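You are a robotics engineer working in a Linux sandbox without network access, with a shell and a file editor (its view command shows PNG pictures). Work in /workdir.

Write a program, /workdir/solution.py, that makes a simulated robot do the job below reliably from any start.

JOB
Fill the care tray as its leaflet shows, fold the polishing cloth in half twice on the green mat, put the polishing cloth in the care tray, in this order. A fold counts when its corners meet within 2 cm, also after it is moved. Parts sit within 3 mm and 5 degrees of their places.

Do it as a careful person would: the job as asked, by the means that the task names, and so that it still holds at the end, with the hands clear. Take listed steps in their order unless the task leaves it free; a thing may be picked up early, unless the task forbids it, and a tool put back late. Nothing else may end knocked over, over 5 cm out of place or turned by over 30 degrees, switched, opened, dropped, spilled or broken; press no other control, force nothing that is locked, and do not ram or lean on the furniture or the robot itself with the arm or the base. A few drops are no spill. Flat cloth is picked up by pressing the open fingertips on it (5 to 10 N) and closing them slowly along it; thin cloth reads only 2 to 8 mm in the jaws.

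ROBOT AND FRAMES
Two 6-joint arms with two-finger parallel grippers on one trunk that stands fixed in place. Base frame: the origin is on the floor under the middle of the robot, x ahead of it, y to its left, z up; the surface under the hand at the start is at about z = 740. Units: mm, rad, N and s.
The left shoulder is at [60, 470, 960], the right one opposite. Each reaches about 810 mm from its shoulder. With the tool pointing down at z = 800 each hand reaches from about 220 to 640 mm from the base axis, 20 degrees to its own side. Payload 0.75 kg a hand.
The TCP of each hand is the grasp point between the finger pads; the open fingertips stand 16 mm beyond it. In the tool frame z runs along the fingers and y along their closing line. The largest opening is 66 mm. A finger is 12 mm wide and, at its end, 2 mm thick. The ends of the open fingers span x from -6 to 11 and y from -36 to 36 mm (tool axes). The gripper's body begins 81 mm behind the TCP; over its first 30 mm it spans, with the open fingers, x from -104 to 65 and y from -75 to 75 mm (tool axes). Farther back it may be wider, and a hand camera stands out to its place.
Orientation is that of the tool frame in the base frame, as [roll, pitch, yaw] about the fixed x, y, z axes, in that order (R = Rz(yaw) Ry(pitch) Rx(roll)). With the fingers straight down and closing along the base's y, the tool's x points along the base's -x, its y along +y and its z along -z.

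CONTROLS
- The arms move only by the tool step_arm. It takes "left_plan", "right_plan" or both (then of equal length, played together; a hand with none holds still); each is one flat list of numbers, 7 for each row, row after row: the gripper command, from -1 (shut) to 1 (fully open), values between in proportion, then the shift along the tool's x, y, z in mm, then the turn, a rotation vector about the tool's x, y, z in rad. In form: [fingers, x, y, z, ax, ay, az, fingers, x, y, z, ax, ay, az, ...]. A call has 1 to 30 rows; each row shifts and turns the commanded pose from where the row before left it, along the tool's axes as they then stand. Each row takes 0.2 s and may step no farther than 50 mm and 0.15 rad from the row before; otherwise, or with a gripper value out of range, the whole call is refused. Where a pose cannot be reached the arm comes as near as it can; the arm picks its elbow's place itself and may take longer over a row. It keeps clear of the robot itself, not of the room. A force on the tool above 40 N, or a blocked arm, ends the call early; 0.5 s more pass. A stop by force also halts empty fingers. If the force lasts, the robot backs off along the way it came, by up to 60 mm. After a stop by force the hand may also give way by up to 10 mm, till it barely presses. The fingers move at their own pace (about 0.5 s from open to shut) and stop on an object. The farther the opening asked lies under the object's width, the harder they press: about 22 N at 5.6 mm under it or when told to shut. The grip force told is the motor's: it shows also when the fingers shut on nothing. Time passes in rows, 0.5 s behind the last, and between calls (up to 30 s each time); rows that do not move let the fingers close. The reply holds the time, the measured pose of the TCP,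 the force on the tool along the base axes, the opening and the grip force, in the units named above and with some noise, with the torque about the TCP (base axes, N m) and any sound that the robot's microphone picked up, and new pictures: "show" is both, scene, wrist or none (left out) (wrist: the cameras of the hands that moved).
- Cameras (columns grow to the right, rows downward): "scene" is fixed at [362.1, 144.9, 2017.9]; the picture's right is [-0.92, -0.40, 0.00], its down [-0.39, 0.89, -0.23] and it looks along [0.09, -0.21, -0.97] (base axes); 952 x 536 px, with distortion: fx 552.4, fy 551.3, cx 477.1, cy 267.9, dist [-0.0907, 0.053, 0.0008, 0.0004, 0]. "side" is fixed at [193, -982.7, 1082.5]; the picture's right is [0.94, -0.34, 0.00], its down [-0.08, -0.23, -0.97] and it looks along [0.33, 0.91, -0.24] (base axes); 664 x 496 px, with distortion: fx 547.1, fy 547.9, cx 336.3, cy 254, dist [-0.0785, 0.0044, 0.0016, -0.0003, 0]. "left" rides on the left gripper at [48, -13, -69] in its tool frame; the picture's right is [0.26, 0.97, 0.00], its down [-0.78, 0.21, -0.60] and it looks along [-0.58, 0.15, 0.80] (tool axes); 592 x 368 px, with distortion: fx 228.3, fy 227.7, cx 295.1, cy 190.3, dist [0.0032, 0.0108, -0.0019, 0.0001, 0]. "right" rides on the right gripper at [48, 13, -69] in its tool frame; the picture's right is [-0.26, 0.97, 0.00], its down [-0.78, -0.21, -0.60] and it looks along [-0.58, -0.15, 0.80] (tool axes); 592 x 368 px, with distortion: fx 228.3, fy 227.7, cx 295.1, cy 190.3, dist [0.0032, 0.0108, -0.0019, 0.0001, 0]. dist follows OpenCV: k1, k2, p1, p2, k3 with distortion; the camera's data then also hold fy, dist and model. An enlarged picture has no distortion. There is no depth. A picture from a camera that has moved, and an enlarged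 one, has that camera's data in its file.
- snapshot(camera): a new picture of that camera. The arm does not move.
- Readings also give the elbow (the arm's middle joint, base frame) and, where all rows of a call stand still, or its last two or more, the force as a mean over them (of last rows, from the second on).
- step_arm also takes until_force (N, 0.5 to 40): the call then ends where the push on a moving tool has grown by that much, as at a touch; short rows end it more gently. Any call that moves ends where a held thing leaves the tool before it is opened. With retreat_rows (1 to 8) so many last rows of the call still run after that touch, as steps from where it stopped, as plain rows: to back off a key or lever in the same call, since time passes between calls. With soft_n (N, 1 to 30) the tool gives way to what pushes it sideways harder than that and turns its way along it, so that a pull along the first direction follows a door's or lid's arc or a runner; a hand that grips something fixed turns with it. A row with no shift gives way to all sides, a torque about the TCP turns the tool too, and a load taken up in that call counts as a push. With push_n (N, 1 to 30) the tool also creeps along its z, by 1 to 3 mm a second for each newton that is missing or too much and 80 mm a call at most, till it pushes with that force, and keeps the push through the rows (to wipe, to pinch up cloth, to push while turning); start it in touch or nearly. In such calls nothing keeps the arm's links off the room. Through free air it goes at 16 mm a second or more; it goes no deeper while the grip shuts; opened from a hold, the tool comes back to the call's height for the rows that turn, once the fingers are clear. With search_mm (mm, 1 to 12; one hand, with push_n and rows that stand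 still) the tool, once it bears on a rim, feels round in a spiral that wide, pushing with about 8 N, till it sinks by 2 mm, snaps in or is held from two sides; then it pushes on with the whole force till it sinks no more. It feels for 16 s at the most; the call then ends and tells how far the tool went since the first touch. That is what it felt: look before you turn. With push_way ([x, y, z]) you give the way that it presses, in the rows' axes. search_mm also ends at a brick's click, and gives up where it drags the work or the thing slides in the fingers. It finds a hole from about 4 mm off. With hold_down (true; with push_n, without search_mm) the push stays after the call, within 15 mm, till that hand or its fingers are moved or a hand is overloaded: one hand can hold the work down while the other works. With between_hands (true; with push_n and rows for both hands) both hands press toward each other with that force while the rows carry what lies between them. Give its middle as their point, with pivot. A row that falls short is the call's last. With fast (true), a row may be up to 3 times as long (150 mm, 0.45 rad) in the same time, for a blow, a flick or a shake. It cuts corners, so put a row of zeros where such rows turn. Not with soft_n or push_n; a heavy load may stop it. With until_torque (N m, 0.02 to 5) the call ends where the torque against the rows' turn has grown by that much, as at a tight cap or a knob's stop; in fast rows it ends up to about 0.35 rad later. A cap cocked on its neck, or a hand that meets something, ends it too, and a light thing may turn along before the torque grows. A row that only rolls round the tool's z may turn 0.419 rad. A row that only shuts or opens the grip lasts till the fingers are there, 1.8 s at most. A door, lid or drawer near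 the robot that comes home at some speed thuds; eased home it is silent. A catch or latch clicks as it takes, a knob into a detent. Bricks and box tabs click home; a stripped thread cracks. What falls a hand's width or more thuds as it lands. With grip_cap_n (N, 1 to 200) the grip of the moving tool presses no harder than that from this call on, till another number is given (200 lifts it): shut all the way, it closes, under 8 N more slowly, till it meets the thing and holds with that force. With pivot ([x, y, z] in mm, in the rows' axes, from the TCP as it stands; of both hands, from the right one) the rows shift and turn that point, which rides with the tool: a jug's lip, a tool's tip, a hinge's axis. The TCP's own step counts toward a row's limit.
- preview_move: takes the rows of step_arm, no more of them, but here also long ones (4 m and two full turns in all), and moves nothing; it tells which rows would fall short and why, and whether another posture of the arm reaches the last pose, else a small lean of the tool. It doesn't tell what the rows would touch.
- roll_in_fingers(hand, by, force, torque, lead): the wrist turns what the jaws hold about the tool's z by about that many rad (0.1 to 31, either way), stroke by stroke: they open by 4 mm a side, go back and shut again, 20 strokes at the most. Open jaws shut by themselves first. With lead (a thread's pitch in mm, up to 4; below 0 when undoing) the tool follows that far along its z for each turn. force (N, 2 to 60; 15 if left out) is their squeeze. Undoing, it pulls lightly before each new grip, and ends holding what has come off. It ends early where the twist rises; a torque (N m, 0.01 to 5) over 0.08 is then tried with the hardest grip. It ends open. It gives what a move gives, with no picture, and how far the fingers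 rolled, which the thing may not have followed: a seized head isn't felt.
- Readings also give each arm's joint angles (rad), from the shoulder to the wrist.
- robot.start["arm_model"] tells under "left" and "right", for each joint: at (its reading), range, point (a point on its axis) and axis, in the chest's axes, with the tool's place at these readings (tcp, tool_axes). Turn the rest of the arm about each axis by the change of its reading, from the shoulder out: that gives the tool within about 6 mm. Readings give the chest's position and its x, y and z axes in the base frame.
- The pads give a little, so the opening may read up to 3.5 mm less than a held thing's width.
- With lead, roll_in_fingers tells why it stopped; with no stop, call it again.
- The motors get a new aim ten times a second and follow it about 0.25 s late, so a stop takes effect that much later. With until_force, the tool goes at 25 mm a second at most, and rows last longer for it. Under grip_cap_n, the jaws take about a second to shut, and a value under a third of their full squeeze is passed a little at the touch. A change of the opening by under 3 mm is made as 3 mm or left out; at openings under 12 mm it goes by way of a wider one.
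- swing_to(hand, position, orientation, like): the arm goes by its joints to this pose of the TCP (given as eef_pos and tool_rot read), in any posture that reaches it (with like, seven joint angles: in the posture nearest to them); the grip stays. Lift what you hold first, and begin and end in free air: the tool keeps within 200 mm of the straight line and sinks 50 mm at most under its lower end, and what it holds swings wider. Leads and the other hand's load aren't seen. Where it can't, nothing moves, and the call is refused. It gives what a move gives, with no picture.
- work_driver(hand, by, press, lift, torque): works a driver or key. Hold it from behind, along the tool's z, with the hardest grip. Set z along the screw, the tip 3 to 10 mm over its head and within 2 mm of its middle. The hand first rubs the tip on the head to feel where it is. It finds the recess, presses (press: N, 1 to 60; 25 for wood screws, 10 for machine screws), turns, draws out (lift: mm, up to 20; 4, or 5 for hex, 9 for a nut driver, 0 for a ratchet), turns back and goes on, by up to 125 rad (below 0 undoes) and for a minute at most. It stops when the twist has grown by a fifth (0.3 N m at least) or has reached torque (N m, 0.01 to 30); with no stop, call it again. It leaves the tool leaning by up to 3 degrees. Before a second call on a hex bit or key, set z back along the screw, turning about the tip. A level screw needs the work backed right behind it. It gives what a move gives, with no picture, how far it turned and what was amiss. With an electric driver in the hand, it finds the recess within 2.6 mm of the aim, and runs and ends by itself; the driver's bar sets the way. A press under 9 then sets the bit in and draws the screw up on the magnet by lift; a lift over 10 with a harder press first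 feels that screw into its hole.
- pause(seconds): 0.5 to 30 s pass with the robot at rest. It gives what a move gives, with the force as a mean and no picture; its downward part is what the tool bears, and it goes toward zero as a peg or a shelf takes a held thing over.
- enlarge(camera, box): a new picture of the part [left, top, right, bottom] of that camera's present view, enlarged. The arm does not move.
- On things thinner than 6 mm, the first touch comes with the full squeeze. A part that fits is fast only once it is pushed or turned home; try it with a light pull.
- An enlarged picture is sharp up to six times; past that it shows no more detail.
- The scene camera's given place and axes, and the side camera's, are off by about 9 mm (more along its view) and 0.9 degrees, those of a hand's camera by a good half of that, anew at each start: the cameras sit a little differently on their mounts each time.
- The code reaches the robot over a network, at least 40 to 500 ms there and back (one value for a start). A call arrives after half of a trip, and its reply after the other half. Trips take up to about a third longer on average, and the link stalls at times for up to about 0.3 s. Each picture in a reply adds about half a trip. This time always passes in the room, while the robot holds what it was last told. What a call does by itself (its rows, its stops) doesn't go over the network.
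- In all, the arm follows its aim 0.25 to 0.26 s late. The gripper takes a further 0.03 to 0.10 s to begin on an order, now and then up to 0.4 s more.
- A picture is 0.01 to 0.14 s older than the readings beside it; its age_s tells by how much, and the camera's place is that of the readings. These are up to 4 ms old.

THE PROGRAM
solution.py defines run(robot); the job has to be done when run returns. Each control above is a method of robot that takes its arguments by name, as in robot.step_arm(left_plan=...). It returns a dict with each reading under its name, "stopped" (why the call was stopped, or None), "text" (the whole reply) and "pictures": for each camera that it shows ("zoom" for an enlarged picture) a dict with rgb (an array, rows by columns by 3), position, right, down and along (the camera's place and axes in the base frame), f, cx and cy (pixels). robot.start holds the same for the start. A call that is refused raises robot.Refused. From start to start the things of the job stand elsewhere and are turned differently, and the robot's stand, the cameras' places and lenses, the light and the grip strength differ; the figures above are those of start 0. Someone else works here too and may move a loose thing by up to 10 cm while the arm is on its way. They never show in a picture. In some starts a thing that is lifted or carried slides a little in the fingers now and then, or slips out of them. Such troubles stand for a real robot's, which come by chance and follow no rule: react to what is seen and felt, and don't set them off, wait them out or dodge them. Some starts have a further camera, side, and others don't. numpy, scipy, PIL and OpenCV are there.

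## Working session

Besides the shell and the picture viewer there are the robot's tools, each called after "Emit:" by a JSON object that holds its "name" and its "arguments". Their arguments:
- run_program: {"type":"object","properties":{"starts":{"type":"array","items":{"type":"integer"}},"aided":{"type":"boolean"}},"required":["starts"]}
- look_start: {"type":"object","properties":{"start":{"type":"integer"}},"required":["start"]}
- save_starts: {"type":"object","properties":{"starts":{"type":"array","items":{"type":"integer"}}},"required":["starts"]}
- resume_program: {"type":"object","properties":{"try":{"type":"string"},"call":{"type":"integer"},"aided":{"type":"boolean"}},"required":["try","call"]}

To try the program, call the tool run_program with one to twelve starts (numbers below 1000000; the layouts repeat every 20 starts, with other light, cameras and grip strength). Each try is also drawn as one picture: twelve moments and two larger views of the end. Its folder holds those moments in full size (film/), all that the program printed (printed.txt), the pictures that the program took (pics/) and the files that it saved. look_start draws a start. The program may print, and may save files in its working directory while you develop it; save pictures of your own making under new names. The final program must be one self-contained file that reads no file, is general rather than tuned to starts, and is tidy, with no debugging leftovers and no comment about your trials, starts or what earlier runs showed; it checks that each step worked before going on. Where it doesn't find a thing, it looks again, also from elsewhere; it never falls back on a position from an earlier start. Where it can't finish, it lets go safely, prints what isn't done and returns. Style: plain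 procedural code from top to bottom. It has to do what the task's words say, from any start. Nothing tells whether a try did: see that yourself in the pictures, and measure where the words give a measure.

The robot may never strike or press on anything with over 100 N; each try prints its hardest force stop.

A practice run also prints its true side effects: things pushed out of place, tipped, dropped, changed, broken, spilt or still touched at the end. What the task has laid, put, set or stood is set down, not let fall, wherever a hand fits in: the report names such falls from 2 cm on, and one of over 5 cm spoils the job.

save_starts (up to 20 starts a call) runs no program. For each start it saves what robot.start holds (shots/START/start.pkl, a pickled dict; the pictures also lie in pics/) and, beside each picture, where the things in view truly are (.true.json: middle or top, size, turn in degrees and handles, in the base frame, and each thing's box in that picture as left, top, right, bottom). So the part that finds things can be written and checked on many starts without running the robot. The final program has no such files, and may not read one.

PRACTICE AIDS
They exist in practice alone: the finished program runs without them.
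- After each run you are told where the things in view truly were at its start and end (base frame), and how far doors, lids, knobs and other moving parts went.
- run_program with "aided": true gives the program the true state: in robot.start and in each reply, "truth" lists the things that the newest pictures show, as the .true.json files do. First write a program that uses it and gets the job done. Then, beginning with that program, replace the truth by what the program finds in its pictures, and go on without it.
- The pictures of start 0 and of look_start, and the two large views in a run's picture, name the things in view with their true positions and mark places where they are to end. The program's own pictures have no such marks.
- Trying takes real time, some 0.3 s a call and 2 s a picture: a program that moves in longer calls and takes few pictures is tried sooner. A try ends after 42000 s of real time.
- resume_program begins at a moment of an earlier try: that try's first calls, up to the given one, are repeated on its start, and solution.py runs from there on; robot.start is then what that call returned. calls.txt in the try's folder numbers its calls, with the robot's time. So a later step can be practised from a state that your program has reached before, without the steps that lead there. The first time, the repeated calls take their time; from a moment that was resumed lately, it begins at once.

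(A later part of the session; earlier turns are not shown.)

```bash
cd /workdir; cat s5_parts.py
```

```text
# ---------------------------------------------------------------- keeping clear

def solid(corners, step):
    """Points that fill a block whose 8 corners are ordered as a 2 x 2 x 2 array."""
    corners = np.reshape(corners, (2, 2, 2, 3)).astype(float)
    shares = [np.linspace(0, 1, 2 + int(np.linalg.norm(np.diff(corners, axis=k), axis=-1).max() / step)) for k in range(3)]
    return np.einsum("ia,jb,kc,abcd->ijkd", *[np.c_[1 - share, share] for share in shares], corners, optimize=True).reshape(-1, 3)


def hand_points(gap):
    body = [[(x, y, z) for x in xs for y in ys for z in zs] for xs, ys, zs in HAND_BODY]
    return np.vstack([solid(block, 7) for block in finger_blocks(gap)] + [solid(block, 12) for block in body])


def moving_points(w, hand):
    """Points of the hand and of the part that it holds, in the tip frame."""
    arm, points = w.arms[hand], hand_points(max(w.arms[hand].gap, w.reading[hand + "_finger_gap"]))
    return np.vstack([points, corners_of(arm.holds, arm.held)]) if arm.holds else points


def room_around(w, points, apart_from=None):
    """How near these points come to the bench, the tray or a known thing. Room below counts fourfold."""
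    local = carry(np.linalg.inv(tray_pose(w)), points)
    beyond, height = (np.abs(local[:, :2]) - TRAY_HALF).max(1), local[:, 2]
    rim = np.maximum(np.abs(beyond + TRAY_WALL / 2) - TRAY_WALL / 2, height - TRAY_TOP)
    insert = np.maximum(np.maximum(beyond, local[:, 0] - INSERT_END), 4 * (height - INSERT_TOP))
    return min([rim.min(), insert.min(), 4 * height.min()] +
               [distance_to(name, pose, points).min() for name, pose in w.parts.items() if name != apart_from])


def roll_of(w, hand, pose):
    """How far the wrist is turned away from straight ahead."""
    return wrap(bearing(pose[:3, 1]) - np.pi / 2 - bearing(pose[:3, 3] - w.arms[hand].shoulder))


def way_between(w, hand, start, end):
    """Poses from start to end, with the wrist turning the way that its range allows."""
    yaws = [bearing(pose[:3, 3] - w.arms[hand].shoulder) + roll_of(w, hand, pose) for pose in (start, end)]
    first, last = (turn(-UP * yaw) @ pose[:3, :3] for yaw, pose in zip(yaws, (start, end)))
    return [frame(start[:3, 3] + share * (end[:3, 3] - start[:3, 3]),
                  turn(UP * np.interp(share, (0, 1), yaws)) @ turn(share * turn_of(last @ first.T)) @ first)
            for share in np.linspace(0, 1, 25)]


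def travel(w, hand, goal, stride=30.0):
    """Come down on a pose, by a way just high enough that the hand and its load pass over everything."""
    points, way = moving_points(w, hand), way_between(w, hand, true_pose(w, hand), shifted(goal, UP * 20))
    lows = [carry(pose, points)[:, 2].min() - bench_z(w) for pose in way]
    for level in range(22, 220, 10):
        lifted = [shifted(pose, UP * max(0, level - low)) for pose, low in zip(way, lows)]
        if all(room_around(w, carry(pose, points)) > 16 for pose in lifted):
            break
    glide(w, {hand: lifted + [goal]}, stride)


def park(w, hand):
    if np.linalg.norm(difference(park_pose(w, hand), true_pose(w, hand))[:3]) > 60:
        travel(w, hand, park_pose(w, hand), 45)


def rise(w, hand, height):
    """Go straight up till the tip is that far above the bench."""
    pose = true_pose(w, hand)
    if pose[2, 3] < bench_z(w) + height - 5:
        glide(w, {hand: [shifted(pose, UP * (bench_z(w) + height - pose[2, 3]))]}, 18)


# ---------------------------------------------------------------- choosing how to hold a part
# A hold is the part's pose in the tip frame.

def like_places(name, pose, price=0.0):
    """This pose with the part turned about its height in every way that leaves it as it was."""
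    return [(price, pose @ frame(0, turn(UP * angle))) for angle in ANY_TURN[::12 if "box" in PARTS[name] else 1]]


def standing_places(name, spot):
    """Ways to stand a part on this spot. A stick is best turned so that it faces both arms."""
    return [(8 * ("box" in PARTS[name]) * abs(wrap(yaw - np.pi / 4, np.pi / 2)), frame(spot, turn(UP * yaw))) for yaw in ANY_TURN]


def lying_places(w, hand, name, spot):
    """Ways to lay a part on this spot, best with its top toward that arm, which can then stand it up."""
    angles = [(abs(wrap(bearing(pose[:3, 2]) - bearing(w.arms[hand].shoulder - spot))), pose) for pose in lying(name, spot)]
    return [(4 * angle + 40 * (angle > 0.7), pose @ frame(0, turn(UP * roll))) for angle, pose in angles for roll in (0, np.pi)]


def width_in(name, held):
    shape = PARTS[name]
    if "box" in shape:
        return 2 * np.abs(held[1, :2]) @ shape["box"]
    return shape["width"]


def gripped(name, held):
    """The hold once the jaws have centred the part and set it square between them."""
    angle = bearing(held[1, :2])
    angle -= wrap(angle, np.pi / 2) if "box" in PARTS[name] else 0
    pivot = carry(held, UP * -(held[:3, 3] @ held[:3, 2]))
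    squaring = turn(np.cross(held[:3, :3] @ heading(angle), [0, 1, 0]))
    return frame(pivot * [1, 0, 1], squaring) @ frame(-pivot) @ held


def ways_to_hold(name, upright):
    """Holds with their prices. A lying part is held aslant, so that the hand can stand it up."""
    shape = PARTS[name]
    sides = [(side + off, 25 * abs(off)) for side in (0, np.pi / 2) for off in (0, -0.3, 0.3)] if "box" in shape else [(0, 0)]
    leans = (12, 0, 20, 28, 36, 44, -12, -24) if upright else (56, 48, 64, 76, 90, 104, 120, 132, -48, -56, -70, -90, -110, -130)
    for side, price in sides:
        for rank, height in enumerate(shape["grips"]):
            for lean in leans:
                axes = hand_axes(side, np.radians(lean))
                grip = frame(UP * height + (6 if upright else 2.5) * axes[:, 2], axes)
                yield price + 2 * rank + abs(abs(lean) - leans[0]) / 8 + 2 * (lean < 0), np.linalg.inv(grip)


def best_place(w, hand, name, held, places, opening):
    """Of these priced poses of a held part, the one that suits the hand best, and its whole price."""
    options, best, points = [], (np.inf, None), hand_points(min(OPEN, width_in(name, held) + opening))
    for price, place in places:
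        pose = place @ np.linalg.inv(held)
        if abs(pose[2, 1]) < 0.15 and pose[2, 2] < -0.2:
            spare = min(reach_to_spare(w, hand, near) for near in (pose, shifted(pose, UP * 90), outlook_for(name, place, pose)))
            if spare > 8:
                options.append((price + roll_of(w, hand, pose) ** 2 + max(0, 45 - spare) ** 2 / 200, place, pose))
    for price, place, pose in sorted(options, key=lambda option: option[0]):
        room = room_around(w, carry(pose, points), name) if price < best[0] else 0
        if room > 1.5:
            best = min(best, (price + max(0, 10 - room) ** 2 / 4, place), key=lambda pair: pair[0])
    return best


def choose_hold(w, hand, name, goals):
    """The price of bringing a part to one of these poses, the best hold, and the part's pose as turned for it."""
    best = (np.inf, None, None)
    for price, held in sorted(ways_to_hold(name, w.parts[name][2, 2] > 0.9), key=lambda way: way[0]):
        if price < best[0]:
            taking, place = best_place(w, hand, name, held, like_places(name, w.parts[name]), 16)
            if price + taking < best[0]:
                putting = best_place(w, hand, name, gripped(name, held), goals, 9)[0]
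                best = min(best, (price + taking + putting, held, place), key=lambda plan: plan[0])
    return best


# ---------------------------------------------------------------- finding the parts

def spots_around(w, middle, half, step):
    return [ground_under(w, point) for point in ground_grid(middle, half, step, 0).reshape(-1, 3)]


def look_at_spots(w, camera, spots, margin):
    return look(w, camera, np.vstack([np.add(spots, (x, y, z)) for x in (-margin, margin) for y in (-margin, margin) for z in (0, 90)]))


def guesses_at(w, name, spots, stances):
    in_hole = [hole_pose(w, name)] if name in PARTS and name in w.parts else []
    return in_hole + [pose for spot in spots for stance in stances for pose in stance(name, spot)]


def hunt(w, name):
    """Look for a thing all over the bench, standing or fallen: from above, then through the hands' cameras."""
    stances, best = (standing,) if name == "stand" else (standing, lying), (0.0, None)
    last = w.parts[name][:3, 3] if name in w.parts else carry(mat_pose(w), (0, 300, 0))
    areas = [last] + sorted((carry(mat_pose(w), (x, y, 0)) for x in (-90, 190) for y in (-420, -140, 140, 420)),
                            key=lambda area: np.linalg.norm(area - last))
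    for area in areas:
        spots = spots_around(w, area, (100, 100), 100)
        found = search(w, look_at_spots(w, "scene", spots, 70), name, guesses_at(w, name, spots, stances), 60)
        best = max(best, found, key=lambda found: found[0])
        note('   hunt', name, area, round(found[0], 2), None if found[1] is None else found[1][:3, 2:].T.ravel())
        if best[0] > 0.62:
            return best[1]
    for area in areas[:5] if best[1] is None else [best[1][:3, 3]] + areas[:4]:
        hand = "left" if area[1] > 0 else "right"
        way = (area - w.arms[hand].shoulder) * [1, 1, 0]
        outlook = w.arms[hand].shoulder + unit(way) * np.clip(np.linalg.norm(way) - 90, 260, 530)
        travel(w, hand, frame([*outlook[:2], bench_z(w) + 190], hand_axes(bearing(way))), 45)
        view = look(w, hand)
        score, pose = search(w, view, name, guesses_at(w, name, spots_around(w, area, (120, 120), 60), stances), 35)
        note('   hunt', hand, name, area, round(score, 2), None if pose is None else pose[:3, 2:].T.ravel())
        park(w, hand)
        if score > 0.62:
            return pose
    if best[0] < 0.3:
        raise Stuck(f"the {name} was not found")
    return best[1]


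def find_parts(w):
    """Make sure of every part that is not in the tray or in a hand, where it was or else anew."""
    zone = spots_around(w, carry(mat_pose(w), (40, 330, 0)), (220, 165), 110)
    names = [name for name in reversed(PARTS) if name not in w.seated and name not in [arm.holds for arm in w.arms.values()]]
    if "stand" not in w.parts:
        view, names = look_at_spots(w, "scene", zone, 50), ["stand"] + names
    elif names:
        view = look_at_spots(w, "scene", [w.parts[name][:3, 3] for name in names], 60)
    lost = []
    for name in names:
        if name in w.parts:
            score, pose = search(w, view, name, [w.parts[name]], 5)
        else:
            score, pose = search(w, view, name, guesses_at(w, name, [] if "pen" in name else zone, (standing,)), 70)
        note('   seen', name, round(score, 2), '' if name not in w.parts or pose is None else (pose - w.parts[name])[:3, 3])
        if score > (0.36 if name in w.parts or "pen" in name else 0.5):
            w.parts[name] = pose
        else:
            lost.append(name)
    for name in lost:
        w.parts[name] = hunt(w, name)


def relay_spot(w, name):
    """A free, even place that both hands reach well. A pen may topple on the cloth, so it needs the bare mat."""
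    grid, radius = carry(mat_pose(w), ground_grid((0, 0), MAT_HALF, 2, MAT_TOP)), PARTS[name]["width"] / 2
    cloth = is_cloth(w, look(w, "scene", grid[::20, ::20].reshape(-1, 3)), grid)
    cloth = ndimage.binary_fill_holes(ndimage.binary_opening(cloth, iterations=2))
    bare, covered = (2 * ndimage.distance_transform_edt(np.pad(mask, 1))[1:-1, 1:-1] for mask in (~cloth, cloth))
    prices = np.max([np.linalg.norm(grid - arm.shoulder, axis=2) for arm in w.arms.values()], axis=0) + np.abs(grid[..., 1]) / 4
    prices += 1.2 * np.maximum(0, w.state[0] - MAT_HALF[0] + 70 - grid[..., 0])
    prices += np.where(cloth, 250 * ("pen" in name) + 8 * np.maximum(0, radius + 18 - covered), 12 * np.maximum(0, radius + 12 - bare))
    best = (np.inf, None)
    for index in np.argsort(prices, axis=None):
        index = np.unravel_index(index, prices.shape)
        if prices[index] > best[0]:
            break
        price = prices[index] + 3 * max(0, 70 - room_around(w, grid[index][None] + UP * 30, name))
        best = min(best, (price, grid[index] + UP * (CLOTH_TOP - MAT_TOP) * cloth[index]), key=lambda pair: pair[0])
    return best[1]


def see_tray(w):
    """See where the tray is now, with both hands out of the way."""
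    for hand in HANDS:
        park(w, hand)
    before = tray_pose(w)  # DEV
    if not track_tray(w) and not track_tray(w):
        raise Stuck("the care tray was not found")
    note('   tray', difference(tray_pose(w), before)[[0, 1, 5]] * [1, 1, 57])


# ---------------------------------------------------------------- taking and setting down

def look_at_part(w, hand, name, pose, margin=14.0):
    return look(w, hand, np.vstack([corners_of(name, pose) + margin * heading(k * np.pi / 2) for k in range(4)]))


def best_fit(w, view, name, guesses, spread, reach, trust=0.0):
    """The fit from the first guess, unless it is poor and another one is better: by `trust`, and more the farther off it is."""
    def merit(fit):
        change = middle_of(name, fit[0]) - middle_of(name, guesses[0]), 60 * (fit[0] - guesses[0])[:3, 2]
        return fit[1] - trust * (1 + np.linalg.norm(change, axis=1).sum() / 13)

    first = fit_part(w, view, name, guesses[0], spread, reach)
    if first[1] > 0.72:
        return first
    other = max((fit_part(w, view, name, guess, spread, reach) for guess in guesses[1:]), key=merit)
    return other if merit(other) > first[1] else first


def outlook_for(name, pose, grip):
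    """The pose above a grip from which the hand's camera has the part in view."""
    return shifted(grip, (corners_of(name, pose)[:, 2].max() + 18 - grip[2, 3]) * (UP - grip[:3, 2] * [1, 1, 0]))


def take(w, hand, name, held):
    """Look at a part from close by, come down on it and grip it."""
    arm, pose = w.arms[hand], w.parts[name]
    grip = pose @ np.linalg.inv(held)
    arm.gap = min(OPEN, width_in(name, held) + 16)
    outlook = outlook_for(name, pose, grip)
    while room_around(w, carry(outlook, moving_points(w, hand))) < 10:
        outlook = shifted(outlook, UP * 10)
    travel(w, hand, outlook, 40)
    view, guesses = look_at_part(w, hand, name, pose), [pose] + [shifted(pose, 7 * heading(angle)) for angle in ANY_TURN[::4]]
    pose, edges = best_fit(w, view, name, guesses, np.diag([4, 4, 1.2, 0.02, 0.02, 0.3]), 6)
    if edges < 0.55:
        pose, edges = best_fit(w, view, name, [shifted(guesses[0], UP * 3)] + guesses, np.diag([4, 4, 2.2, 0.04, 0.04, 0.3]), 6)
    note(name, hand, 'moved', difference(pose, w.parts[name])[:3], round(edges, 2), 'lean', np.degrees(np.arccos(-grip[2, 2])).round(), 'yaw', np.degrees(bearing(grip[:3, 1]) - np.pi / 2).round(), 'spare', round(reach_to_spare(w, hand, grip)), 'room', round(room_around(w, carry(grip, moving_points(w, hand)), name), 1))
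    if edges < (0.35 if times_missed(w, name, w.parts[name]) else 0.5):
        w.misses.append((name, middle_of(name, w.parts[name])))
        raise Setback(f"the {name} is not where it was")
    w.parts[name], grip = pose, pose @ np.linalg.inv(held)
    travel(w, hand, shifted(grip, UP * 14), 20)
    for attempt in range(3):
        glide(w, {hand: [grip]}, 6)
        miss = carry(np.linalg.inv(grip), true_pose(w, hand)[:3, 3])
        note('   miss', miss)
        if np.abs(miss).max() < 3.5 or attempt == 2:
            break
        glide(w, {hand: [shifted(grip, UP * 30), shifted(grip, UP * 14)]}, 8)
    opening, width = arm.gap, width_in(name, gripped(name, held))
    set_gap(w, {hand: np.r_[np.linspace(opening, width - 2, 5), 0, 0]})
    gap = w.reading[hand + "_finger_gap"]
    note('   shut', _state(w, [hand]))
    if not width - 5 < gap < width + 3:
        set_gap(w, {hand: [opening] * 2})
        raise Setback(f"the {hand} hand did not get the {name}")
    arm.holds, arm.load, arm.held = name, gap, gripped(name, np.linalg.inv(true_pose(w, hand)) @ w.parts.pop(name))


def check_hold(w, hand, view=None):
    """See how the part sits in the fingers. It may have slid, rolled or swung about the pads, but that has to show clearly."""
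    arm = w.arms[hand]
    view = view or look_at_part(w, hand, arm.holds, true_pose(w, hand) @ arm.held, 20)
    check_grip(w, hand)
    tip = view.pose @ np.linalg.inv(arm.lens)
    pads, guess = carry(tip, (0, 0, -8)), tip @ arm.held
    rolled = 1.5 if PARTS[arm.holds]["width"] > 30 else 0.5
    spread = np.c_[np.kron(np.eye(2), tip[:3, :3]) * [rolled, 0.5, 0.5, 0.015, 0.035, 0.02], np.r_[2 * UP, 0, 0, 0]]
    spread[:3] += np.cross(spread[3:].T, guess[:3, 3] - pads).T
    guesses = [frame(pads - UP * slide, turn(tip[:3, 1] * swing)) @ frame(-pads) @ guess
               for swing in (0, 0.13, -0.13, 0.26, -0.26) for slide in (0, 6, 12, -6)]
    pose, edges = best_fit(w, view, arm.holds, guesses, spread, 2 + 2 * rolled, 0.13)
    note('   hold', (np.linalg.inv(tip) @ pose - arm.held)[:3, 3], 'tilt', np.degrees(np.cross(guess[:3, 2], pose[:3, 2]) @ tip[:3, :3]), round(edges, 2))
    if edges > 0.4:
        arm.held = np.linalg.inv(tip) @ pose


def let_go(w, hand, opening):
    arm, gap = w.arms[hand], w.reading[hand + "_finger_gap"]
    w.parts[arm.holds], arm.holds = true_pose(w, hand) @ arm.held, None
    set_gap(w, {hand: np.minimum(OPEN, gap + np.array([-3, 0, 3, opening, opening]))})


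def foot_of(w, hand):
    return true_pose(w, hand) @ w.arms[hand].held


def set_down(w, hand, places):
    """Set the held part down in one of these poses. The hand goes on till the ground holds it up, so that nothing is let fall."""
    arm, name = w.arms[hand], w.arms[hand].holds
    place = best_place(w, hand, name, arm.held, places, 9)[1]
    if place is None:
        place = foot_of(w, hand)
        place = shifted(place, places[0][1][:3, 3] - place[:3, 3] + UP * (place[2, 3] - corners_of(name, place)[:, 2].min()))

    def over(height):
        return shifted(place, UP * height) @ np.linalg.inv(arm.held)

    travel(w, hand, over(18))
    check_hold(w, hand)
    glide(w, {hand: [over(18), over(8)]}, 6)
    for depth, highest in ((2.5, 0.5), (4, 2), (6, np.inf), (11, np.inf), (18, np.inf)):
        glide(w, {hand: [over(-depth)]}, 2.5, until_force=6)
        note('   down', (foot_of(w, hand) - place)[:3, 3], np.degrees(np.cross(place[:3, 2], foot_of(w, hand)[:3, 2])), _state(w, [hand]))
        if 1 - depth < foot_of(w, hand)[2, 3] - place[2, 3] < highest:
            break
    let_go(w, hand, min(26, 9 + room_around(w, carry(true_pose(w, hand), moving_points(w, hand)))))
    w.parts[name] = shifted(place, (w.parts[name] - place)[:3, 3] * [1, 1, 0])
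    rise(w, hand, PARTS[name]["height"] + 25)


def look_at_hole(w, name):
    """From one picture, see how the part sits in the right hand and where exactly its hole is."""
    mouth = carry(hole_pose(w, name), UP * HOLE_DEPTH)
    view = look(w, "right", np.vstack([ring(mouth, 50, 8)[:, 0], carry(foot_of(w, "right"), UP * [[0], [PARTS[name]["height"] + 4]])]))
    check_hold(w, "right", view)
    for other, place in [*w.parts.items(), (name, foot_of(w, "right"))]:
        for _, corners in pieces_of(other):
            hide(view, carry(place, corners), 3)
    w.spread[TRAY, TRAY] += np.diag([2.0, 2.0, 0.008]) ** 2
    before = hole_pose(w, name)[:3, 3] - true_pose(w, 'right')[:3, 3]  # DEV
    found = calibrate(w, view, ["holes"], 7 * pixels_per_mm(view, mouth))
    note('   holes', found, hole_pose(w, name)[:3, 3] - true_pose(w, 'right')[:3, 3] - before)
    return found


def is_seated(w, name):
    """Look whether the part under the right hand sits down in its hole, and note where it is."""
    place = hole_pose(w, name)
    guesses = [shifted(place, UP * height) for height in (0, 10, HOLE_DEPTH)]
    view = look_at_part(w, "right", name, place)
    pose, edges = best_fit(w, view, name, guesses, np.diag([0.7, 0.7, 1.0, 0.02, 0.02, 0.03]), 3)
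    note('   SEAT', name, difference(pose, place)[:3], np.degrees(np.arccos(pose[2, 2])).round(1), round(edges, 2))
    if edges < 0.42 or pose[2, 3] > place[2, 3] + 5:
        w.parts[name] = pose if edges > 0.55 else w.parts[name]
        return False
    w.seated.append(name)
    w.parts[name] = place
    return True


def go_over_hole(w, name):
    above = carry(hole_pose(w, name), UP * (PARTS[name]["height"] + 35))
    travel(w, "right", frame(above, hand_axes(bearing(above - w.arms["right"].shoulder), 0.2)))


def seat(w, name):
    """Put the part in the right hand into its hole. Returns whether it went in.

    The hand tilts a little on its way down, so that all joints keep running and none sticks."""
    hand, arm = "right", w.arms["right"]
    place = best_place(w, hand, name, arm.held, like_places(name, hole_pose(w, name)), 9)[1]
    if place is None:
        return False
    spin, errors, allowance = np.linalg.inv(hole_pose(w, name)) @ place, [], np.zeros(3)
    tilts = [0.003 * heading(bearing(place[:3, 3] - arm.shoulder) + angle) for angle in ANY_TURN[3::6]]

    def over(height, tilt=np.zeros(3)):
        twist = np.r_[allowance + UP * (HOLE_DEPTH + height), tilt * max(height, -5)]
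        return nudged(hole_pose(w, name) @ spin, twist) @ np.linalg.inv(arm.held)

    def miss():
        return (foot_of(w, hand) - hole_pose(w, name))[:3, 3]

    for attempt in range(6):
        camera_side = over(0)[:3, 0]
        for height in (22, 45):
            travel(w, hand, shifted(over(height), -(22 + (33 + height) * camera_side[2]) * camera_side * [1, 1, 0]))
            if look_at_hole(w, name):
                break
        else:
            raise Setback(f"the hole for the {name} is not where it was")
        joints = joints_for(w, hand, over(0), read_joints(w, hand))
        tilt = max(tilts, key=lambda tilt: np.abs(joints_for(w, hand, over(15, tilt), joints) - joints)[:5].min())
        glide(w, {hand: [over(max(30, height), tilt), over(12, tilt)]}, 8)
        glide(w, {hand: [over(level, tilt) for level in (0, -5, -HOLE_DEPTH - 4)]}, 3, until_force=3.5)
        note('   went', miss(), w.reading['right_force'])
        if min(abs(miss()[2]), abs(miss()[2] - HOLE_DEPTH)) > 3:
            glide(w, {hand: [shifted(true_pose(w, hand), -UP * max(7, miss()[2] + 4))]}, 3, until_force=5)
            note('   more', miss(), w.reading['right_force'])
        if miss()[2] < 4:
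            check_hold(w, hand)
        if -8 < miss()[2] < 4:
            let_go(w, hand, 9)
            rise(w, hand, PARTS[name]["height"] + 25)
            if not is_seated(w, name):
                raise Setback(f"the {name} does not sit in its hole")
            return True
        errors.append((miss() - allowance) * [1, 1, 0])
        allowance = 0.25 * attempt * heading(2.4 * attempt) - np.sum(errors, axis=0) / (len(errors) + 1.5)
        glide(w, {hand: [shifted(true_pose(w, hand), UP * (HOLE_DEPTH + 22 - miss()[2]))]}, 7)
    return False


def stand_for_right(w, name, spot):
    """Stand a part on the spot. A fallen one may first have to be laid there the other way round."""
    for laying in (False, True):
        goals = {hand: lying_places(w, hand, name, spot) if laying else standing_places(name, spot) for hand in HANDS}
        plans = {hand: choose_hold(w, hand, name, goals[hand]) for hand in HANDS}
        hand = min(HANDS, key=lambda hand: plans[hand][0])
        if plans[hand][1] is not None:
            _, held, w.parts[name] = plans[hand]
            take(w, hand, name, held)
            set_down(w, hand, goals[hand])
            if laying:
                raise Setback(f"the {name} had to be turned round")
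            return
    w.misses.append((name, middle_of(name, w.parts[name])))
    raise Setback(f"the {name} seems to be out of reach")


def bring_to_tray(w, name):
    """Take a part with the right hand and seat it. One out of its reach is first stood on the mat for it."""
    see_tray(w)
    find_parts(w)
    spot, goals = relay_spot(w, name), like_places(name, hole_pose(w, name))
    if name in w.parts and w.parts[name][2, 2] > 0.9 and np.linalg.norm((w.parts[name] - hole_pose(w, name))[:2, 3]) < 16:
        go_over_hole(w, name)
        if is_seated(w, name):
            return
    if w.arms["left"].holds:
        set_down(w, "left", standing_places(name, spot))
    elif not w.arms["right"].holds and (w.parts[name][2, 2] < 0.9 or choose_hold(w, "right", name, goals)[0] > 5):
        stand_for_right(w, name, spot)
    park(w, "left")
    if not w.arms["right"].holds:
        _, held, place = choose_hold(w, "right", name, goals)
        if held is None:
            raise Setback(f"the right hand has no hold on the {name}")
        w.parts[name] = place
        take(w, "right", name, held)
    if not seat(w, name):
        set_down(w, "right", standing_places(name, spot))
        raise Setback(f"the {name} did not go into its hole")


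def check_tray(w):
    """Make sure that all parts still sit in their holes: from above, and in doubt from close by. Put in again what does not."""
    before = w.state.copy()
    see_tray(w)
    if np.linalg.norm((w.state - before)[TRAY] * [1, 1, 130]) < 5:
        w.state = before
        w.parts.update({name: hole_pose(w, name) for name in w.seated})
    view = look_at_spots(w, "scene", [hole_pose(w, name)[:3, 3] for name in PARTS], 30)
    shown = {name: fit_part(w, view, name, hole_pose(w, name), on_the_level(1, 0.02), 2)[1] for name in w.seated}
    note('   TRAY', np.array(list(shown.values())))
    for name in PARTS:
        if shown.get(name, 1) < 0.55:
            w.seated.remove(name)
            go_over_hole(w, name)
            is_seated(w, name)
        if name not in w.seated:
            bring_to_tray(w, name)
            raise Setback(f"the {name} had come out of its hole")
```

```bash
cd /workdir; cat s6_cloth.py
```

```text
# ---------------------------------------------------------------- seeing the cloth

def cloth_points(w, view, middle, half, step):
    """The points of a level grid that the cloth covers in this picture."""
    grid = ground_grid(middle, half, step, bench_z(w) + CLOTH_TOP)
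    patch = ndimage.binary_opening(is_cloth(w, view, grid), np.ones((3, 3)))
    return grid[ndimage.binary_fill_holes(largest_patch(ndimage.binary_closing(patch, iterations=round(5 / step))))]


def cloth_outline(w, middle, half):
    """The corners of the cloth within this part of the bench (near left, near right, far right, far left), and its points."""
    points = cloth_points(w, look(w, "scene", ground_grid(middle, half, 20, middle[2]).reshape(-1, 3)), middle, half, 0.7)
    if len(points) < 3000:
        raise Setback("the cloth was not found")
    yaw = wrap(np.radians(cv2.minAreaRect(points[:, :2].astype(np.float32))[2]), np.pi / 2)
    corners = np.array([points[(points @ heading(yaw + np.radians(angle))).argmax()] for angle in (135, -135, -45, 45)])
    note('   cloth', carry(np.linalg.inv(mat_pose(w)), corners)[:, :2].round().astype(int).tolist(), 'area', round(len(points) * 0.49 / 100))
    return corners, points


def see_cloth(w):
    """Find the whole cloth, with both hands out of the way."""
    for hand in HANDS:
        park(w, hand)
    points = cloth_points(w, look(w, "scene"), mat_pose(w)[:3, 3], (350, 600), 3)
    if len(points) < 300:
        raise Setback("the cloth was not found")
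    return cloth_outline(w, (points.min(0) + points.max(0)) / 2, np.ptp(points, axis=0)[:2] / 2 + 25)


def cloth_shape(w, corners, points):
    """How far the work on the cloth has come, going by its outline."""
    share = len(points) * 0.7 ** 2 / CLOTH_SIZE ** 2
    width, depth = (np.linalg.norm(corners[[0, 2]] - corners[others], axis=1).mean() / CLOTH_SIZE for others in ([1, 3], [3, 1]))
    in_tray = carry(np.linalg.inv(tray_pose(w)), points)
    if share > 0.8:
        return "flat"
    if 0.4 < share < 0.6 and width > 0.88 and depth < 0.62:
        return "folded once"
    if 0.18 < share < 0.34 and max(width, depth) < 0.65:
        inside = (np.abs(in_tray[:, :2]) < np.add(TRAY_HALF, 3)).all(1) & (in_tray[:, 0] > INSERT_END - 10)
        return "in the tray" if inside.mean() > 0.97 else "folded twice"
    return "rumpled"


def check_unmoved(w, points):
    """Make sure that no cloth shows outside the place where it was seen."""
    grid = ground_grid((points.min(0) + points.max(0)) / 2, np.ptp(points, axis=0)[:2] / 2 + 50, 2, points[0, 2])
    yellow = grid[ndimage.binary_opening(is_cloth(w, look(w, "scene", grid[::10, ::10].reshape(-1, 3)), grid), np.ones((3, 3)))]
    outside = (cKDTree(points[::7]).query(yellow)[0] > 7).sum() * 2 ** 2
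    note('   outside', outside)
    if outside > 600:
        raise Setback("the cloth has been moved")


def on_outline(points, spot, inward):
    """This spot, moved along `inward` onto the mat at the cloth's outermost edge."""
    near = points[np.abs((points - spot) @ np.cross(UP, inward)) < 10]
    return spot + inward * ((near - spot) @ inward).min() + UP * (MAT_TOP - CLOTH_TOP)


def leftward_of(w, corners):
    """The way across the twice folded cloth from its open side: as it was folded, unless it has been turned since."""
    seen = unit(corners[[0, 3]].mean(0) - corners[[1, 2]].mean(0))
    return w.leftward if seen @ w.leftward > 0.995 else seen


def open_corner(w, corners, points, inward):
    """A frame on the mat at the cloth's far right corner, with x pointing away along its right edge and y inward."""
    far, near = np.cross(inward, UP), points[np.linalg.norm(points - corners[2], axis=1) < 45]
    return frame(far * (near @ far).max() + inward * (near @ inward).min() + UP * (bench_z(w) + MAT_TOP), np.c_[far, inward, UP])


def read_layers(w, view, corner):
    """Seen from outside, each layer's hem is a step from dark to bright, and the top layer's is the innermost.

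    Returns the top layer's corner, and how far inward the next hem lies, both from the outermost corner."""
    local = ground_grid((-18, 20), (32, 36), 0.25, 5)
    xs, ys, grid = local[:, 0, 0], local[0, :, 1], carry(corner, local)
    cloth = largest_patch(ndimage.binary_opening(is_cloth(w, view, grid), iterations=4))
    shade = np.nan_to_num(colours_at(view, grid)[..., :2].mean(-1))
    sharp, soft = (ndimage.gaussian_filter(shade, (4, width), order=(0, 1)) for width in (1.6, 8))
    labels, _ = ndimage.label((sharp - soft > 0.01) & ndimage.binary_dilation(cloth, iterations=5))
    hems = np.isin(labels, [label for label, (rows, _) in enumerate(ndimage.find_objects(labels), 1) if np.ptp(xs[rows]) > 12])
    innermost = np.where(hems, ys, -99).max(1)
    end = np.argmax(np.r_[(np.diff(innermost) < -2) & (xs[1:] > -30), True]) - 4
    if innermost[end] == -99 or cloth[-1].any() or cloth[:, 0].any():
        raise Setback("the cloth's corner is not where it was")
    outermost = np.array([xs[cloth.any(1)].max(), ys[cloth[xs > -25].any(0)].min()])
    second = ys[hems[end - 20] & (ys < innermost[end - 20] - 3.5)].max(initial=outermost[1])
    return (xs[end], innermost[end] - 2.7) - outermost, max(0, second - 1.5 - outermost[1])


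# ---------------------------------------------------------------- gripping the cloth

def can_follow(w, hand, poses, gap):
    """Whether the arm can pass through these poses with the hand's body clear of everything."""
    points = hand_points(gap)
    body = points[points[:, 2] < -20]
    way = [nudged(a, difference(b, a) * share) for a, b in zip(poses, poses[1:]) for share in np.linspace(0, 1, 2 + int(np.linalg.norm(difference(b, a)[:3]) / 15))]
    return (within_reach(w, hand, poses[0]) and all(reach_to_spare(w, hand, pose, True) > 12 for pose in way)
            and all(room_around(w, carry(pose, body)) > 7 for pose in way[::2]))


def pressing(w, hand, force):
    """The options for pressing down, and a little toward the shoulder, or the soft arm would skid outward."""
    pose = true_pose(w, hand)
    way = unit(-UP - 0.45 * heading(bearing(pose[:3, 3] - w.arms[hand].shoulder))) @ pose[:3, :3]
    return dict(push_n=force, push_way=[float(value) for value in way])


def hover(w, hand, pose, opening):
    w.arms[hand].gap, above = opening, shifted(pose, UP * 18)
    if np.linalg.norm(difference(above, true_pose(w, hand))[:3]) > 8:
        travel(w, hand, above)


def land(w, hand, pose):
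    """Bring the hovering fingertips down on this pose till they touch, and again if they are off it."""
    aim = pose
    for attempt in range(4):
        if attempt:
            glide(w, {hand: [shifted(true_pose(w, hand), UP * 35), shifted(aim, UP * 18)]}, 8)
        glide(w, {hand: [shifted(aim, UP * 7)]}, 4)
        glide(w, {hand: [shifted(aim, -UP * 5)]}, 3, until_force=4)
        miss = (true_pose(w, hand) - pose)[:3, 3] * [1, 1, 0]
        note('   land', hand, (miss @ pose[:3, :2]).round(1))
        if (np.abs(miss @ pose[:3, :2]) < (3.5, 2.2)).all():
            return
        aim = shifted(aim, -0.6 * miss)


def shut_on_cloth(w, hand, thinnest, thickest, force):
    """Ease the push, so that the fingers can slide, and shut them fully. Returns whether they hold cloth as they should."""
    arm = w.arms[hand]
    note('   closed', w.reading[hand + "_finger_gap"], round(w.reading[hand + '_finger_force']))
    waiting = w.reading[hand + "_finger_gap"] * (w.reading[hand + "_finger_force"] < 5)
    set_gap(w, {hand: [waiting] * 3 + [0, 0]}, **pressing(w, hand, force))
    if w.reading[hand + "_finger_force"] < 15 or w.reading[hand + "_finger_gap"] > thickest:
        note('   weak', w.reading[hand + "_finger_gap"], w.reading[hand + "_finger_force"])
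        set_gap(w, {hand: [w.reading[hand + "_finger_gap"] + 4.5, 0, 0]})
    note('   shut', w.reading[hand + "_finger_gap"], round(w.reading[hand + '_finger_force']))
    if not thinnest < w.reading[hand + "_finger_gap"] < thickest:
        set_gap(w, {hand: [30, 30]})
        return False
    arm.load, arm.trail = w.reading[hand + "_finger_gap"], [true_pose(w, hand)]
    return True


def pinch(w, hand, pose):
    """Press the open fingertips on flat cloth and close them slowly along it."""
    for opening in PINCH_OPENINGS:
        hover(w, hand, pose, opening)
        land(w, hand, pose)
        gaps = [*closing(opening, 10.5), 0, 0]
        play(w, {hand: [true_pose(w, hand)] * len(gaps)}, {hand: gaps}, **pressing(w, hand, 9.0))
        if shut_on_cloth(w, hand, 1.2, 5.5, 1.0):
            return
    raise Setback(f"the {hand} hand did not get the cloth")


def fingertips(w, hand, inward):
    """The outer and the inner fingertip."""
    tips = carry(true_pose(w, hand), [(0, side * w.reading[hand + "_finger_gap"] / 2, 0) for side in (1, -1)])
    return tips[np.argsort(tips @ inward)]


def rocked(pin, inward, axes, gap, climb):
    """The pose with the inner fingertip at `pin`, and by `climb` higher than the outer one."""
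    tilt = turn(np.cross(inward, UP) * np.arcsin(climb / gap))
    return frame(pin - tilt @ inward * gap / 2, tilt @ axes)


def closing(first, last):
    """Openings from the first to the last, in steps that the gripper does not leave out."""
    return np.linspace(first, last, 1 + int((first - last) / 3.3))


def rock(w, hand, inward, floor, steps, force, shut=False):
    """While pressing, close toward the inner fingertip, with the outer one at the height `floor`.

    A step gives the opening, how much higher the inner tip is, and how far it is aimed inward.
    Returns the height at which the outer tip ends."""
    outer, inner = fingertips(w, hand, inward)
    level = turn(np.cross(UP, inward) * np.arcsin(unit(inner - outer)[2])) @ true_pose(w, hand)[:3, :3]
    track = [rocked(np.r_[inner[:2], floor + climb] + inward * ahead, inward, level, gap, climb) for gap, climb, ahead in steps]
    play(w, {hand: track + track[-1:] * 2 * shut}, {hand: [step[0] for step in steps] + [0, 0] * shut}, **pressing(w, hand, force))
    return fingertips(w, hand, inward)[0, 2]


def scoop_pose(edge, inward, axes, layers, opening):
    """The pose in which a scoop at this point of the lowest layer's edge begins, with the inner fingertip down."""
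    return rocked(edge + inward * (SCOOP_DEPTHS[layers] + 3.5) + UP * LAYER * layers, inward, axes, opening, LAYER * layers - 2.5)


def scoop(w, hand, points, edge, inward, axes, layers, opening):
    """Take all layers at their edge, and lift it a little.

    The inner fingertip feels how thick they are. The outer one slides along the mat up to them.
    Then the inner one pins them, so that they rise into a ridge, and comes off before the fingers shut on that."""
    hover(w, hand, scoop_pose(edge, inward, axes, layers, opening), opening)
    check_unmoved(w, points)
    land(w, hand, scoop_pose(edge, inward, axes, layers, opening))
    _where = lambda tag: note('  ', tag, ((fingertips(w, hand, inward) - edge) @ inward).round(1), (fingertips(w, hand, inward)[:, 2] - bench_z(w) - MAT_TOP).round(1), w.reading[hand + '_force'][2]) or _close(w, hand)
    set_gap(w, {hand: [opening] * 5}, **pressing(w, hand, 3.5))
    _where('felt')
    top, thick, clear, depth = fingertips(w, hand, inward)[1, 2], LAYER * layers, 6.0, SCOOP_DEPTHS[layers]
    floor = rock(w, hand, inward, top - thick, [(gap, clear, 0) for gap in [*closing(opening, depth), depth]], 3.5)
    thick, slack = np.clip(top - floor, 0.6 * thick, 1.6 * thick), 0.3 * layers - 0.8
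    _where(f'jog {top - floor:.1f}')
    lack = np.clip(depth - (fingertips(w, hand, inward)[1] - edge) @ inward, -5, 4)
    lack *= abs(lack) > 1.5 and layers == 4
    gaps = [depth + 2 * lack] * 2 + list(closing(depth + 2 * lack, 14.6)) + [14.6]
    steps = [(gap, thick + np.interp(gap, (14.6, 18, 25), (2.5, 0.9 + slack, slack)), lack + np.clip(1.5 * k - 3, 0, {2: 0.5, 4: 3}[layers])) for k, gap in enumerate(gaps)]
    rock(w, hand, inward, floor, [(gaps[0], clear, lack)] + steps, 9.0, shut=layers == 2)
    _where('swept')
    thinnest, push = {2: (1.2, 2.5), 4: (3.25, 1.0)}[layers]
    if not shut_on_cloth(w, hand, thinnest, 8.6, push):
        raise Setback(f"the {hand} hand did not get the cloth")
    _close(w, hand)
    glide(w, {hand: [shifted(true_pose(w, hand), UP * 15 + inward * 4)]}, 8)
    note('   lifted', w.reading[hand + '_finger_gap'], round(w.reading[hand + '_finger_force']))
    if w.reading[hand + "_finger_gap"] < thinnest:
        raise Setback(f"a layer of the cloth slid out of the {hand} hand")


def release(w, paths, opening):
    """Open the fingers only a little, so that the layers stay, and take them away through these poses."""
    set_gap(w, {hand: np.linspace(opening / 2.7, opening, 4) for hand in paths})
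    glide(w, paths, 12)


def put_cloth_back(w):
    """Each hand that still holds the cloth goes back the way that it came, and lets go."""
    holders = [hand for hand in HANDS if w.arms[hand].load and not w.arms[hand].holds]
    if holders:
        count = min(len(w.arms[hand].trail) for hand in holders)
        try:
            glide(w, {hand: w.arms[hand].trail[:0:-1][:count - 1] + [shifted(w.arms[hand].trail[0], UP * 5)] for hand in holders}, 12)
        finally:
            release(w, {hand: [true_pose(w, hand) @ frame(UP * -40)] for hand in holders}, 26)


# ---------------------------------------------------------------- folding

def first_way(w, hand, grip, half, offset):
    """The price of the least leaning poses by which a hand takes its end of the middle line to the front, and these."""
    side = SIDE[hand]
    for price, first, last in sorted((abs(first - 20) + abs(last - 20) + abs(first - last), first, last)
                                     for first in range(16, 45, 4) for last in range(4, 29, 4)):
        poses = [mat_pose(w) @ frame(offset + (x, side * (half - ease), z), turn([0, -np.radians(tilt), 0]) @ hand_axes(
            -side * np.pi / 2, np.radians(np.interp(x, (-60, 10), (last, first))))) for x, z, tilt, ease in FIRST_FOLD]
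        poses = [grip @ frame(0, turn([0, -np.radians(first), 0]))] + poses[:-1] + [poses[-2] @ frame(UP * -35), poses[-1]]
        if can_follow(w, hand, poses, 30):
            return price, poses
    return np.inf, None


def plan_first_fold(w, corners):
    """Each hand's poses for the first fold, placed so that the later steps are within reach too."""
    middles = {"left": corners[[0, 3]].mean(0), "right": corners[[1, 2]].mean(0)}
    across, leftward = unit(middles["left"] - middles["right"]), mat_pose(w)[:3, 1]
    size = np.linalg.norm(corners[[0, 1]] - corners[[3, 2]], axis=1).mean()
    grips = {hand: frame(middles[hand] - side * PINCH_INSET * across, hand_axes(bearing(-side * across))) for hand, side in SIDE.items()}
    best = (np.inf, None)
    for shift in (10, 20, 0, -10, -20):
        offset = np.array([max(-10, NEAREST_CREASE - w.state[0] - FIRST_FOLD[-2][0]), shift, 0])
        middle = carry(mat_pose(w), offset + (FIRST_FOLD[-2][0] + 56, 0, MAT_TOP))
        later = second_way(w, middle + leftward * 144, -leftward, 288)[0] + 2 * np.degrees(stowing_way(w, middle - leftward * 144, leftward, 0, SCOOP_OPENING)[0])
        if later < best[0]:
            ways = {hand: first_way(w, hand, grips[hand], size / 2 - PINCH_INSET + 5, offset) for hand in HANDS}
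            price = later + sum(price for price, _ in ways.values()) + abs(shift - 14) / 2
            note('   plan', offset, round(later, 1), [price for price, _ in ways.values()])
            best = min(best, (price, {hand: poses for hand, (_, poses) in ways.items()}), key=lambda plan: plan[0])
    if best[1] is None:
        raise Stuck("the cloth is out of reach")
    return best[1]


def fold_first(w, corners, points):
    """Pinch both ends of the middle line, lift till the halves hang together, and lay them down toward the robot."""
    ways = plan_first_fold(w, corners)
    for hand in HANDS:
        hover(w, hand, ways[hand][0], PINCH_OPENINGS[0])
    check_unmoved(w, points)
    for hand in HANDS:
        pinch(w, hand, ways[hand][0])
    glide(w, {hand: [shifted(true_pose(w, hand), UP * 90), ways[hand][1]] for hand in HANDS}, 15)
    note('   hang', np.linalg.norm((true_pose(w, 'left') - true_pose(w, 'right'))[:3, 3]).round(1), [w.reading[h + k] for h in HANDS for k in ('_finger_gap', '_finger_force')])
    _hang(w)
    glide(w, {hand: ways[hand][1:6] for hand in HANDS}, 12)
    glide(w, {hand: ways[hand][6:7] for hand in HANDS})
    release(w, {hand: [true_pose(w, hand) @ frame(UP * -35), ways[hand][-1]] for hand in HANDS}, 22)


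def folding_poses(goal, inward, lean, tilt):
    """Poses that carry the gripped edge over to the point `goal` of the other one. The last two unroll the hem."""
    steps = [(243, 40, 0.15), (203, 78, 0.35), (153, 105, 0.55), (100, 72, 0.8), (50, 18, 1), (29, 38, 1), (14, 53, 1)]
    return [frame(goal - back * inward + UP * z, hand_axes(bearing(inward) + np.pi / 2, *np.radians([lean, -tilt * share])))
            for back, z, share in steps]


def second_way(w, edge, inward, length):
    """The best way to fold this edge of the strip over: its price, hand, lean, tilt, and how far the strip is first pulled back."""
    ways = [(1.5 * lean + abs(tilt + 12) + pull / 10, hand, lean, tilt, pull) for lean in (0, 6, 12, 18, 24, 30)
            for hand, tilts, pulls in (("left", range(0, 37, 6), (0, 30, 60, 90)), ("right", (-12, 0, 12), (0,))) for tilt in tilts for pull in pulls]
    for price, hand, lean, tilt, pull in sorted(ways):
        first = scoop_pose(edge, inward, hand_axes(bearing(inward) + np.pi / 2, np.radians(lean)), 2, SCOOP_OPENING)
        last = rocked(edge + inward * 40, inward, hand_axes(bearing(inward) + np.pi / 2, np.radians(lean)), 14.6, 4.5)
        goal = edge + (length - pull) * inward
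        swept = carry(frame(edge - inward * pull + UP * 10, first[:3, :3]), [(x, 0, 0) for x in range(-80, 81, 20)])
        if (within_reach(w, "right", frame(goal, hand_axes(0.0))) or not pull) and (not pull or room_around(w, swept) > 10) and can_follow(
                w, hand, [first, last] + folding_poses(goal, inward, lean, tilt), 50):
            return price, hand, lean, tilt, pull
    return np.inf, None, 0, 0, 0


def fold_second(w, corners, points):
    """Scoop up the middle of the left edge, both layers, and carry it over to the right one."""
    inward = unit(corners[2] - corners[3])
    edge, goal = on_outline(points, corners[[0, 3]].mean(0), inward), on_outline(points, corners[[1, 2]].mean(0), -inward)
    _, hand, lean, tilt, pull = second_way(w, edge, inward, (goal - edge) @ inward)
    if hand is None:
        raise Stuck("the folded cloth is out of reach")
    note('fold 2:', hand, 'lean', lean, 'tilt', tilt, 'pull', pull, 'length', round((goal - edge) @ inward))
    scoop(w, hand, points, edge, inward, hand_axes(bearing(inward) + np.pi / 2, np.radians(lean)), 2, SCOOP_OPENING)
    thin = w.reading[hand + "_finger_gap"] < 3.6
    if thin and not w.scooped_again:
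        w.scooped_again = True
        raise Setback(f"the {hand} hand may hold only the upper layer")
    aside = (true_pose(w, hand)[:3, 3] - edge) @ np.cross(UP, inward)
    if pull:
        glide(w, {hand: [shifted(true_pose(w, hand), -inward * pull - UP * 3)]}, 10)
        corners, points = cloth_outline(w, goal - inward * (pull + 40), (100, 90))
        inward = unit((corners[[1, 2]].mean(0) + aside * np.cross(UP, inward) - true_pose(w, hand)[:3, 3]) * [1, 1, 0])
        before = goal  # DEV
        goal = on_outline(points, corners[[1, 2]].mean(0), -inward)
        note('   pulled', (goal - before).round(), 'yaw', np.degrees(bearing(inward)).round(1), 'taut', ((goal - true_pose(w, hand)[:3, 3]) @ inward).round(1)); _judge(w, 'FOLD1')
    w.lower_edge, w.leftward, w.overhang = goal, -inward, None
    poses = folding_poses(goal + aside * np.cross(UP, inward) - 10 * thin * inward, inward, lean, tilt)
    glide(w, {hand: poses[:-2]}, 12)
    note('   laid', (true_pose(w, hand) - poses[-3])[:3, 3].round(), w.reading[hand + '_finger_gap'])
    set_gap(w, {hand: np.linspace(12, 32, 4)})
    glide(w, {hand: poses[-2:]}, 12)


def leaning_to_reach(w, base, spot, yaw):
    """The least leaning pose in which the right hand reaches this spot of the frame `base`."""
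    for lean in np.radians(np.arange(0, 43, 6)):
        pose = base @ frame(spot, hand_axes(yaw, lean))
        if can_follow(w, "right", [pose, shifted(pose, UP * 30)], w.arms["right"].gap):
            return pose
    raise Setback("the cloth's corner is out of reach")


def drag(w, spot, shift, corner):
    """Slide the upper layers over the lower ones, under the shut fingertips of the right hand."""
    hand = "right"
    w.arms[hand].gap = 0.0
    pose = leaning_to_reach(w, corner, spot, 0)
    travel(w, hand, shifted(pose, UP * 22))
    glide(w, {hand: [shifted(pose, UP * 14)]}, 4)
    glide(w, {hand: [pose]}, 3, until_force=3)
    first = true_pose(w, hand)  # DEV
    goal, stroke = true_pose(w, hand)[:3, 3] + shift, shift + 4 * unit(shift) + 2 * corner[:3, 0]
    for _ in range(3):
        glide(w, {hand: [shifted(true_pose(w, hand), stroke)]}, 3, **pressing(w, hand, 2.0))
        note('   drawn', (shift @ corner[:3, :2]).round(), ((true_pose(w, hand) - first)[:3, 3] @ corner[:3, :3]).round(1), 'z', round(first[2, 3] - corner[2, 3], 1))
        stroke = (goal - true_pose(w, hand)[:3, 3]) * [1, 1, 0]
        if stroke @ unit(shift) < 2.5:
            break
    glide(w, {hand: [shifted(true_pose(w, hand), UP * 30)]}, 8)


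def square_cloth(w):
    """Look at the four corners from close by. If they lie apart, slide the upper two toward the lower two."""
    corners, points = see_cloth(w)
    if w.overhang is None:
        unmoved = np.linalg.norm(w.lower_edge + 75 * w.leftward - corners.mean(0)) < 25
        w.overhang = np.clip((w.lower_edge - on_outline(points, w.lower_edge, w.leftward)) @ w.leftward, -3, 30) if unmoved else 0.0
    for enough in (13, 16, 18, 20, np.inf):
        corner = open_corner(w, corners, points, leftward_of(w, corners))
        if enough > 13: _judge(w, f'FOLD2 sq{enough}')  # DEV
        w.arms["right"].gap = OPEN
        travel(w, "right", leaning_to_reach(w, corner, (-22, 15, 50), np.pi / 2))
        view = look(w, "right", carry(corner, [(x, y, z) for x in (-60, 14) for y in (-16, 56) for z in (0, 12)]))
        _keep_corner(w, view, corner, enough)
        top, second = read_layers(w, view, corner)
        short, beyond = top[1] - max(0, w.overhang), max(0, w.overhang) - second
        apart = np.hypot(top[0], max(short, beyond + 4))
        shift = np.array([max(0, -8 - top[0]), min(1 + (beyond - short) / 2, np.inf if beyond > 12 else 0), 0])
        note('   layers', top, round(second, 1), 'overhang', round(w.overhang, 1), 'shift', shift[:2].round(), 'apart', round(apart, 1))
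        if apart < enough or np.linalg.norm(shift) < 3.5:
            break
        drag(w, (top[0] - 28, top[1] + 25, 0), corner[:3, :3] @ shift, corner)
        w.overhang -= max(0, shift[1])
        corners, points = see_cloth(w)
    if apart > 20:
        print("The cloth's corners could not be brought within 2 cm of each other.")


def stowing_way(w, edge, inward, aside, opening):
    """The least lean with which the right hand can take the folded cloth to the bay, and its poses."""
    yaw = bearing(inward) - np.pi / 2
    lifts = [(45, 45, 12), (65, 100, 15), (60, 160, 15)]
    steps = [(55, 160, 15), (58, 112, 17), (26, 80, 20), (-12, 56, 22), (-46, 38, 22)]
    for lean in np.radians([0, 6, 12, 18, 24, 30, 38]):
        poses = [scoop_pose(edge, inward, hand_axes(yaw, lean), 4, opening)] + [
            frame(edge + along * inward + UP * z, hand_axes(yaw, lean, np.radians(tilt))) for along, z, tilt in lifts] + [
            tray_pose(w) @ frame((BAY_MIDDLE[0] + aside, y, TRAY_FLOOR + z), hand_axes(0, lean, np.radians(tilt))) for y, z, tilt in steps]
        if can_follow(w, "right", poses[:4], opening) and can_follow(w, "right", poses[3:], 32):
            return lean, poses
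    return np.inf, None


def stow_cloth(w, corners, points):
    """Scoop up all four layers at their open side, let them hang over the bay and lay them down in it."""
    hand, inward = "right", leftward_of(w, corners)
    edge = on_outline(points, corners[[1, 2]].mean(0) + np.cross(inward, UP), inward) + w.overhang * inward
    opening, aside = min(OPEN, SCOOP_OPENING + max(0, w.overhang - 3)), (edge - corners.mean(0)) @ np.cross(inward, UP)
    see_tray(w)
    lean, poses = stowing_way(w, edge, inward, aside, opening)
    if poses is None:
        raise Stuck("the folded cloth is out of reach")
    note('carry: lean', np.degrees(lean).round(), 'overhang', round(w.overhang, 1))
    planned = tray_pose(w)
    scoop(w, hand, points, edge, inward, hand_axes(bearing(inward) - np.pi / 2, lean), 4, opening)
    glide(w, {hand: poses[1:4]}, 15)
    track_tray(w)
    note('   tray', difference(tray_pose(w), planned)[[0, 1, 5]] * [1, 1, 57])
    poses = [tray_pose(w) @ np.linalg.inv(planned) @ pose for pose in poses]
    glide(w, {hand: poses[4:5]}, 15)
    note('   over', w.reading[hand + '_finger_gap'])
    glide(w, {hand: poses[5:]}, 10)
    release(w, {hand: [true_pose(w, hand) @ frame(UP * -60)]}, 32)


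def change_cloth(w, work, before, after):
    """Do this work on the cloth, if it has the shape for it, and see what has come of it."""
    corners, points = see_cloth(w)
    if cloth_shape(w, corners, points) == before:
        try:
            work(w, corners, points)
        finally:
            put_cloth_back(w)
        corners, points = see_cloth(w)
    shape = cloth_shape(w, corners, points)
    _judge(w, {'folded once': 'FOLD1', 'folded twice': 'FOLD2', 'in the tray': 'BAY'}[after])
    if shape == before:
        raise Setback(f"the cloth is still {before}")
    if shape != after:
        raise Stuck(f"the cloth is {shape} instead of {after}")
```

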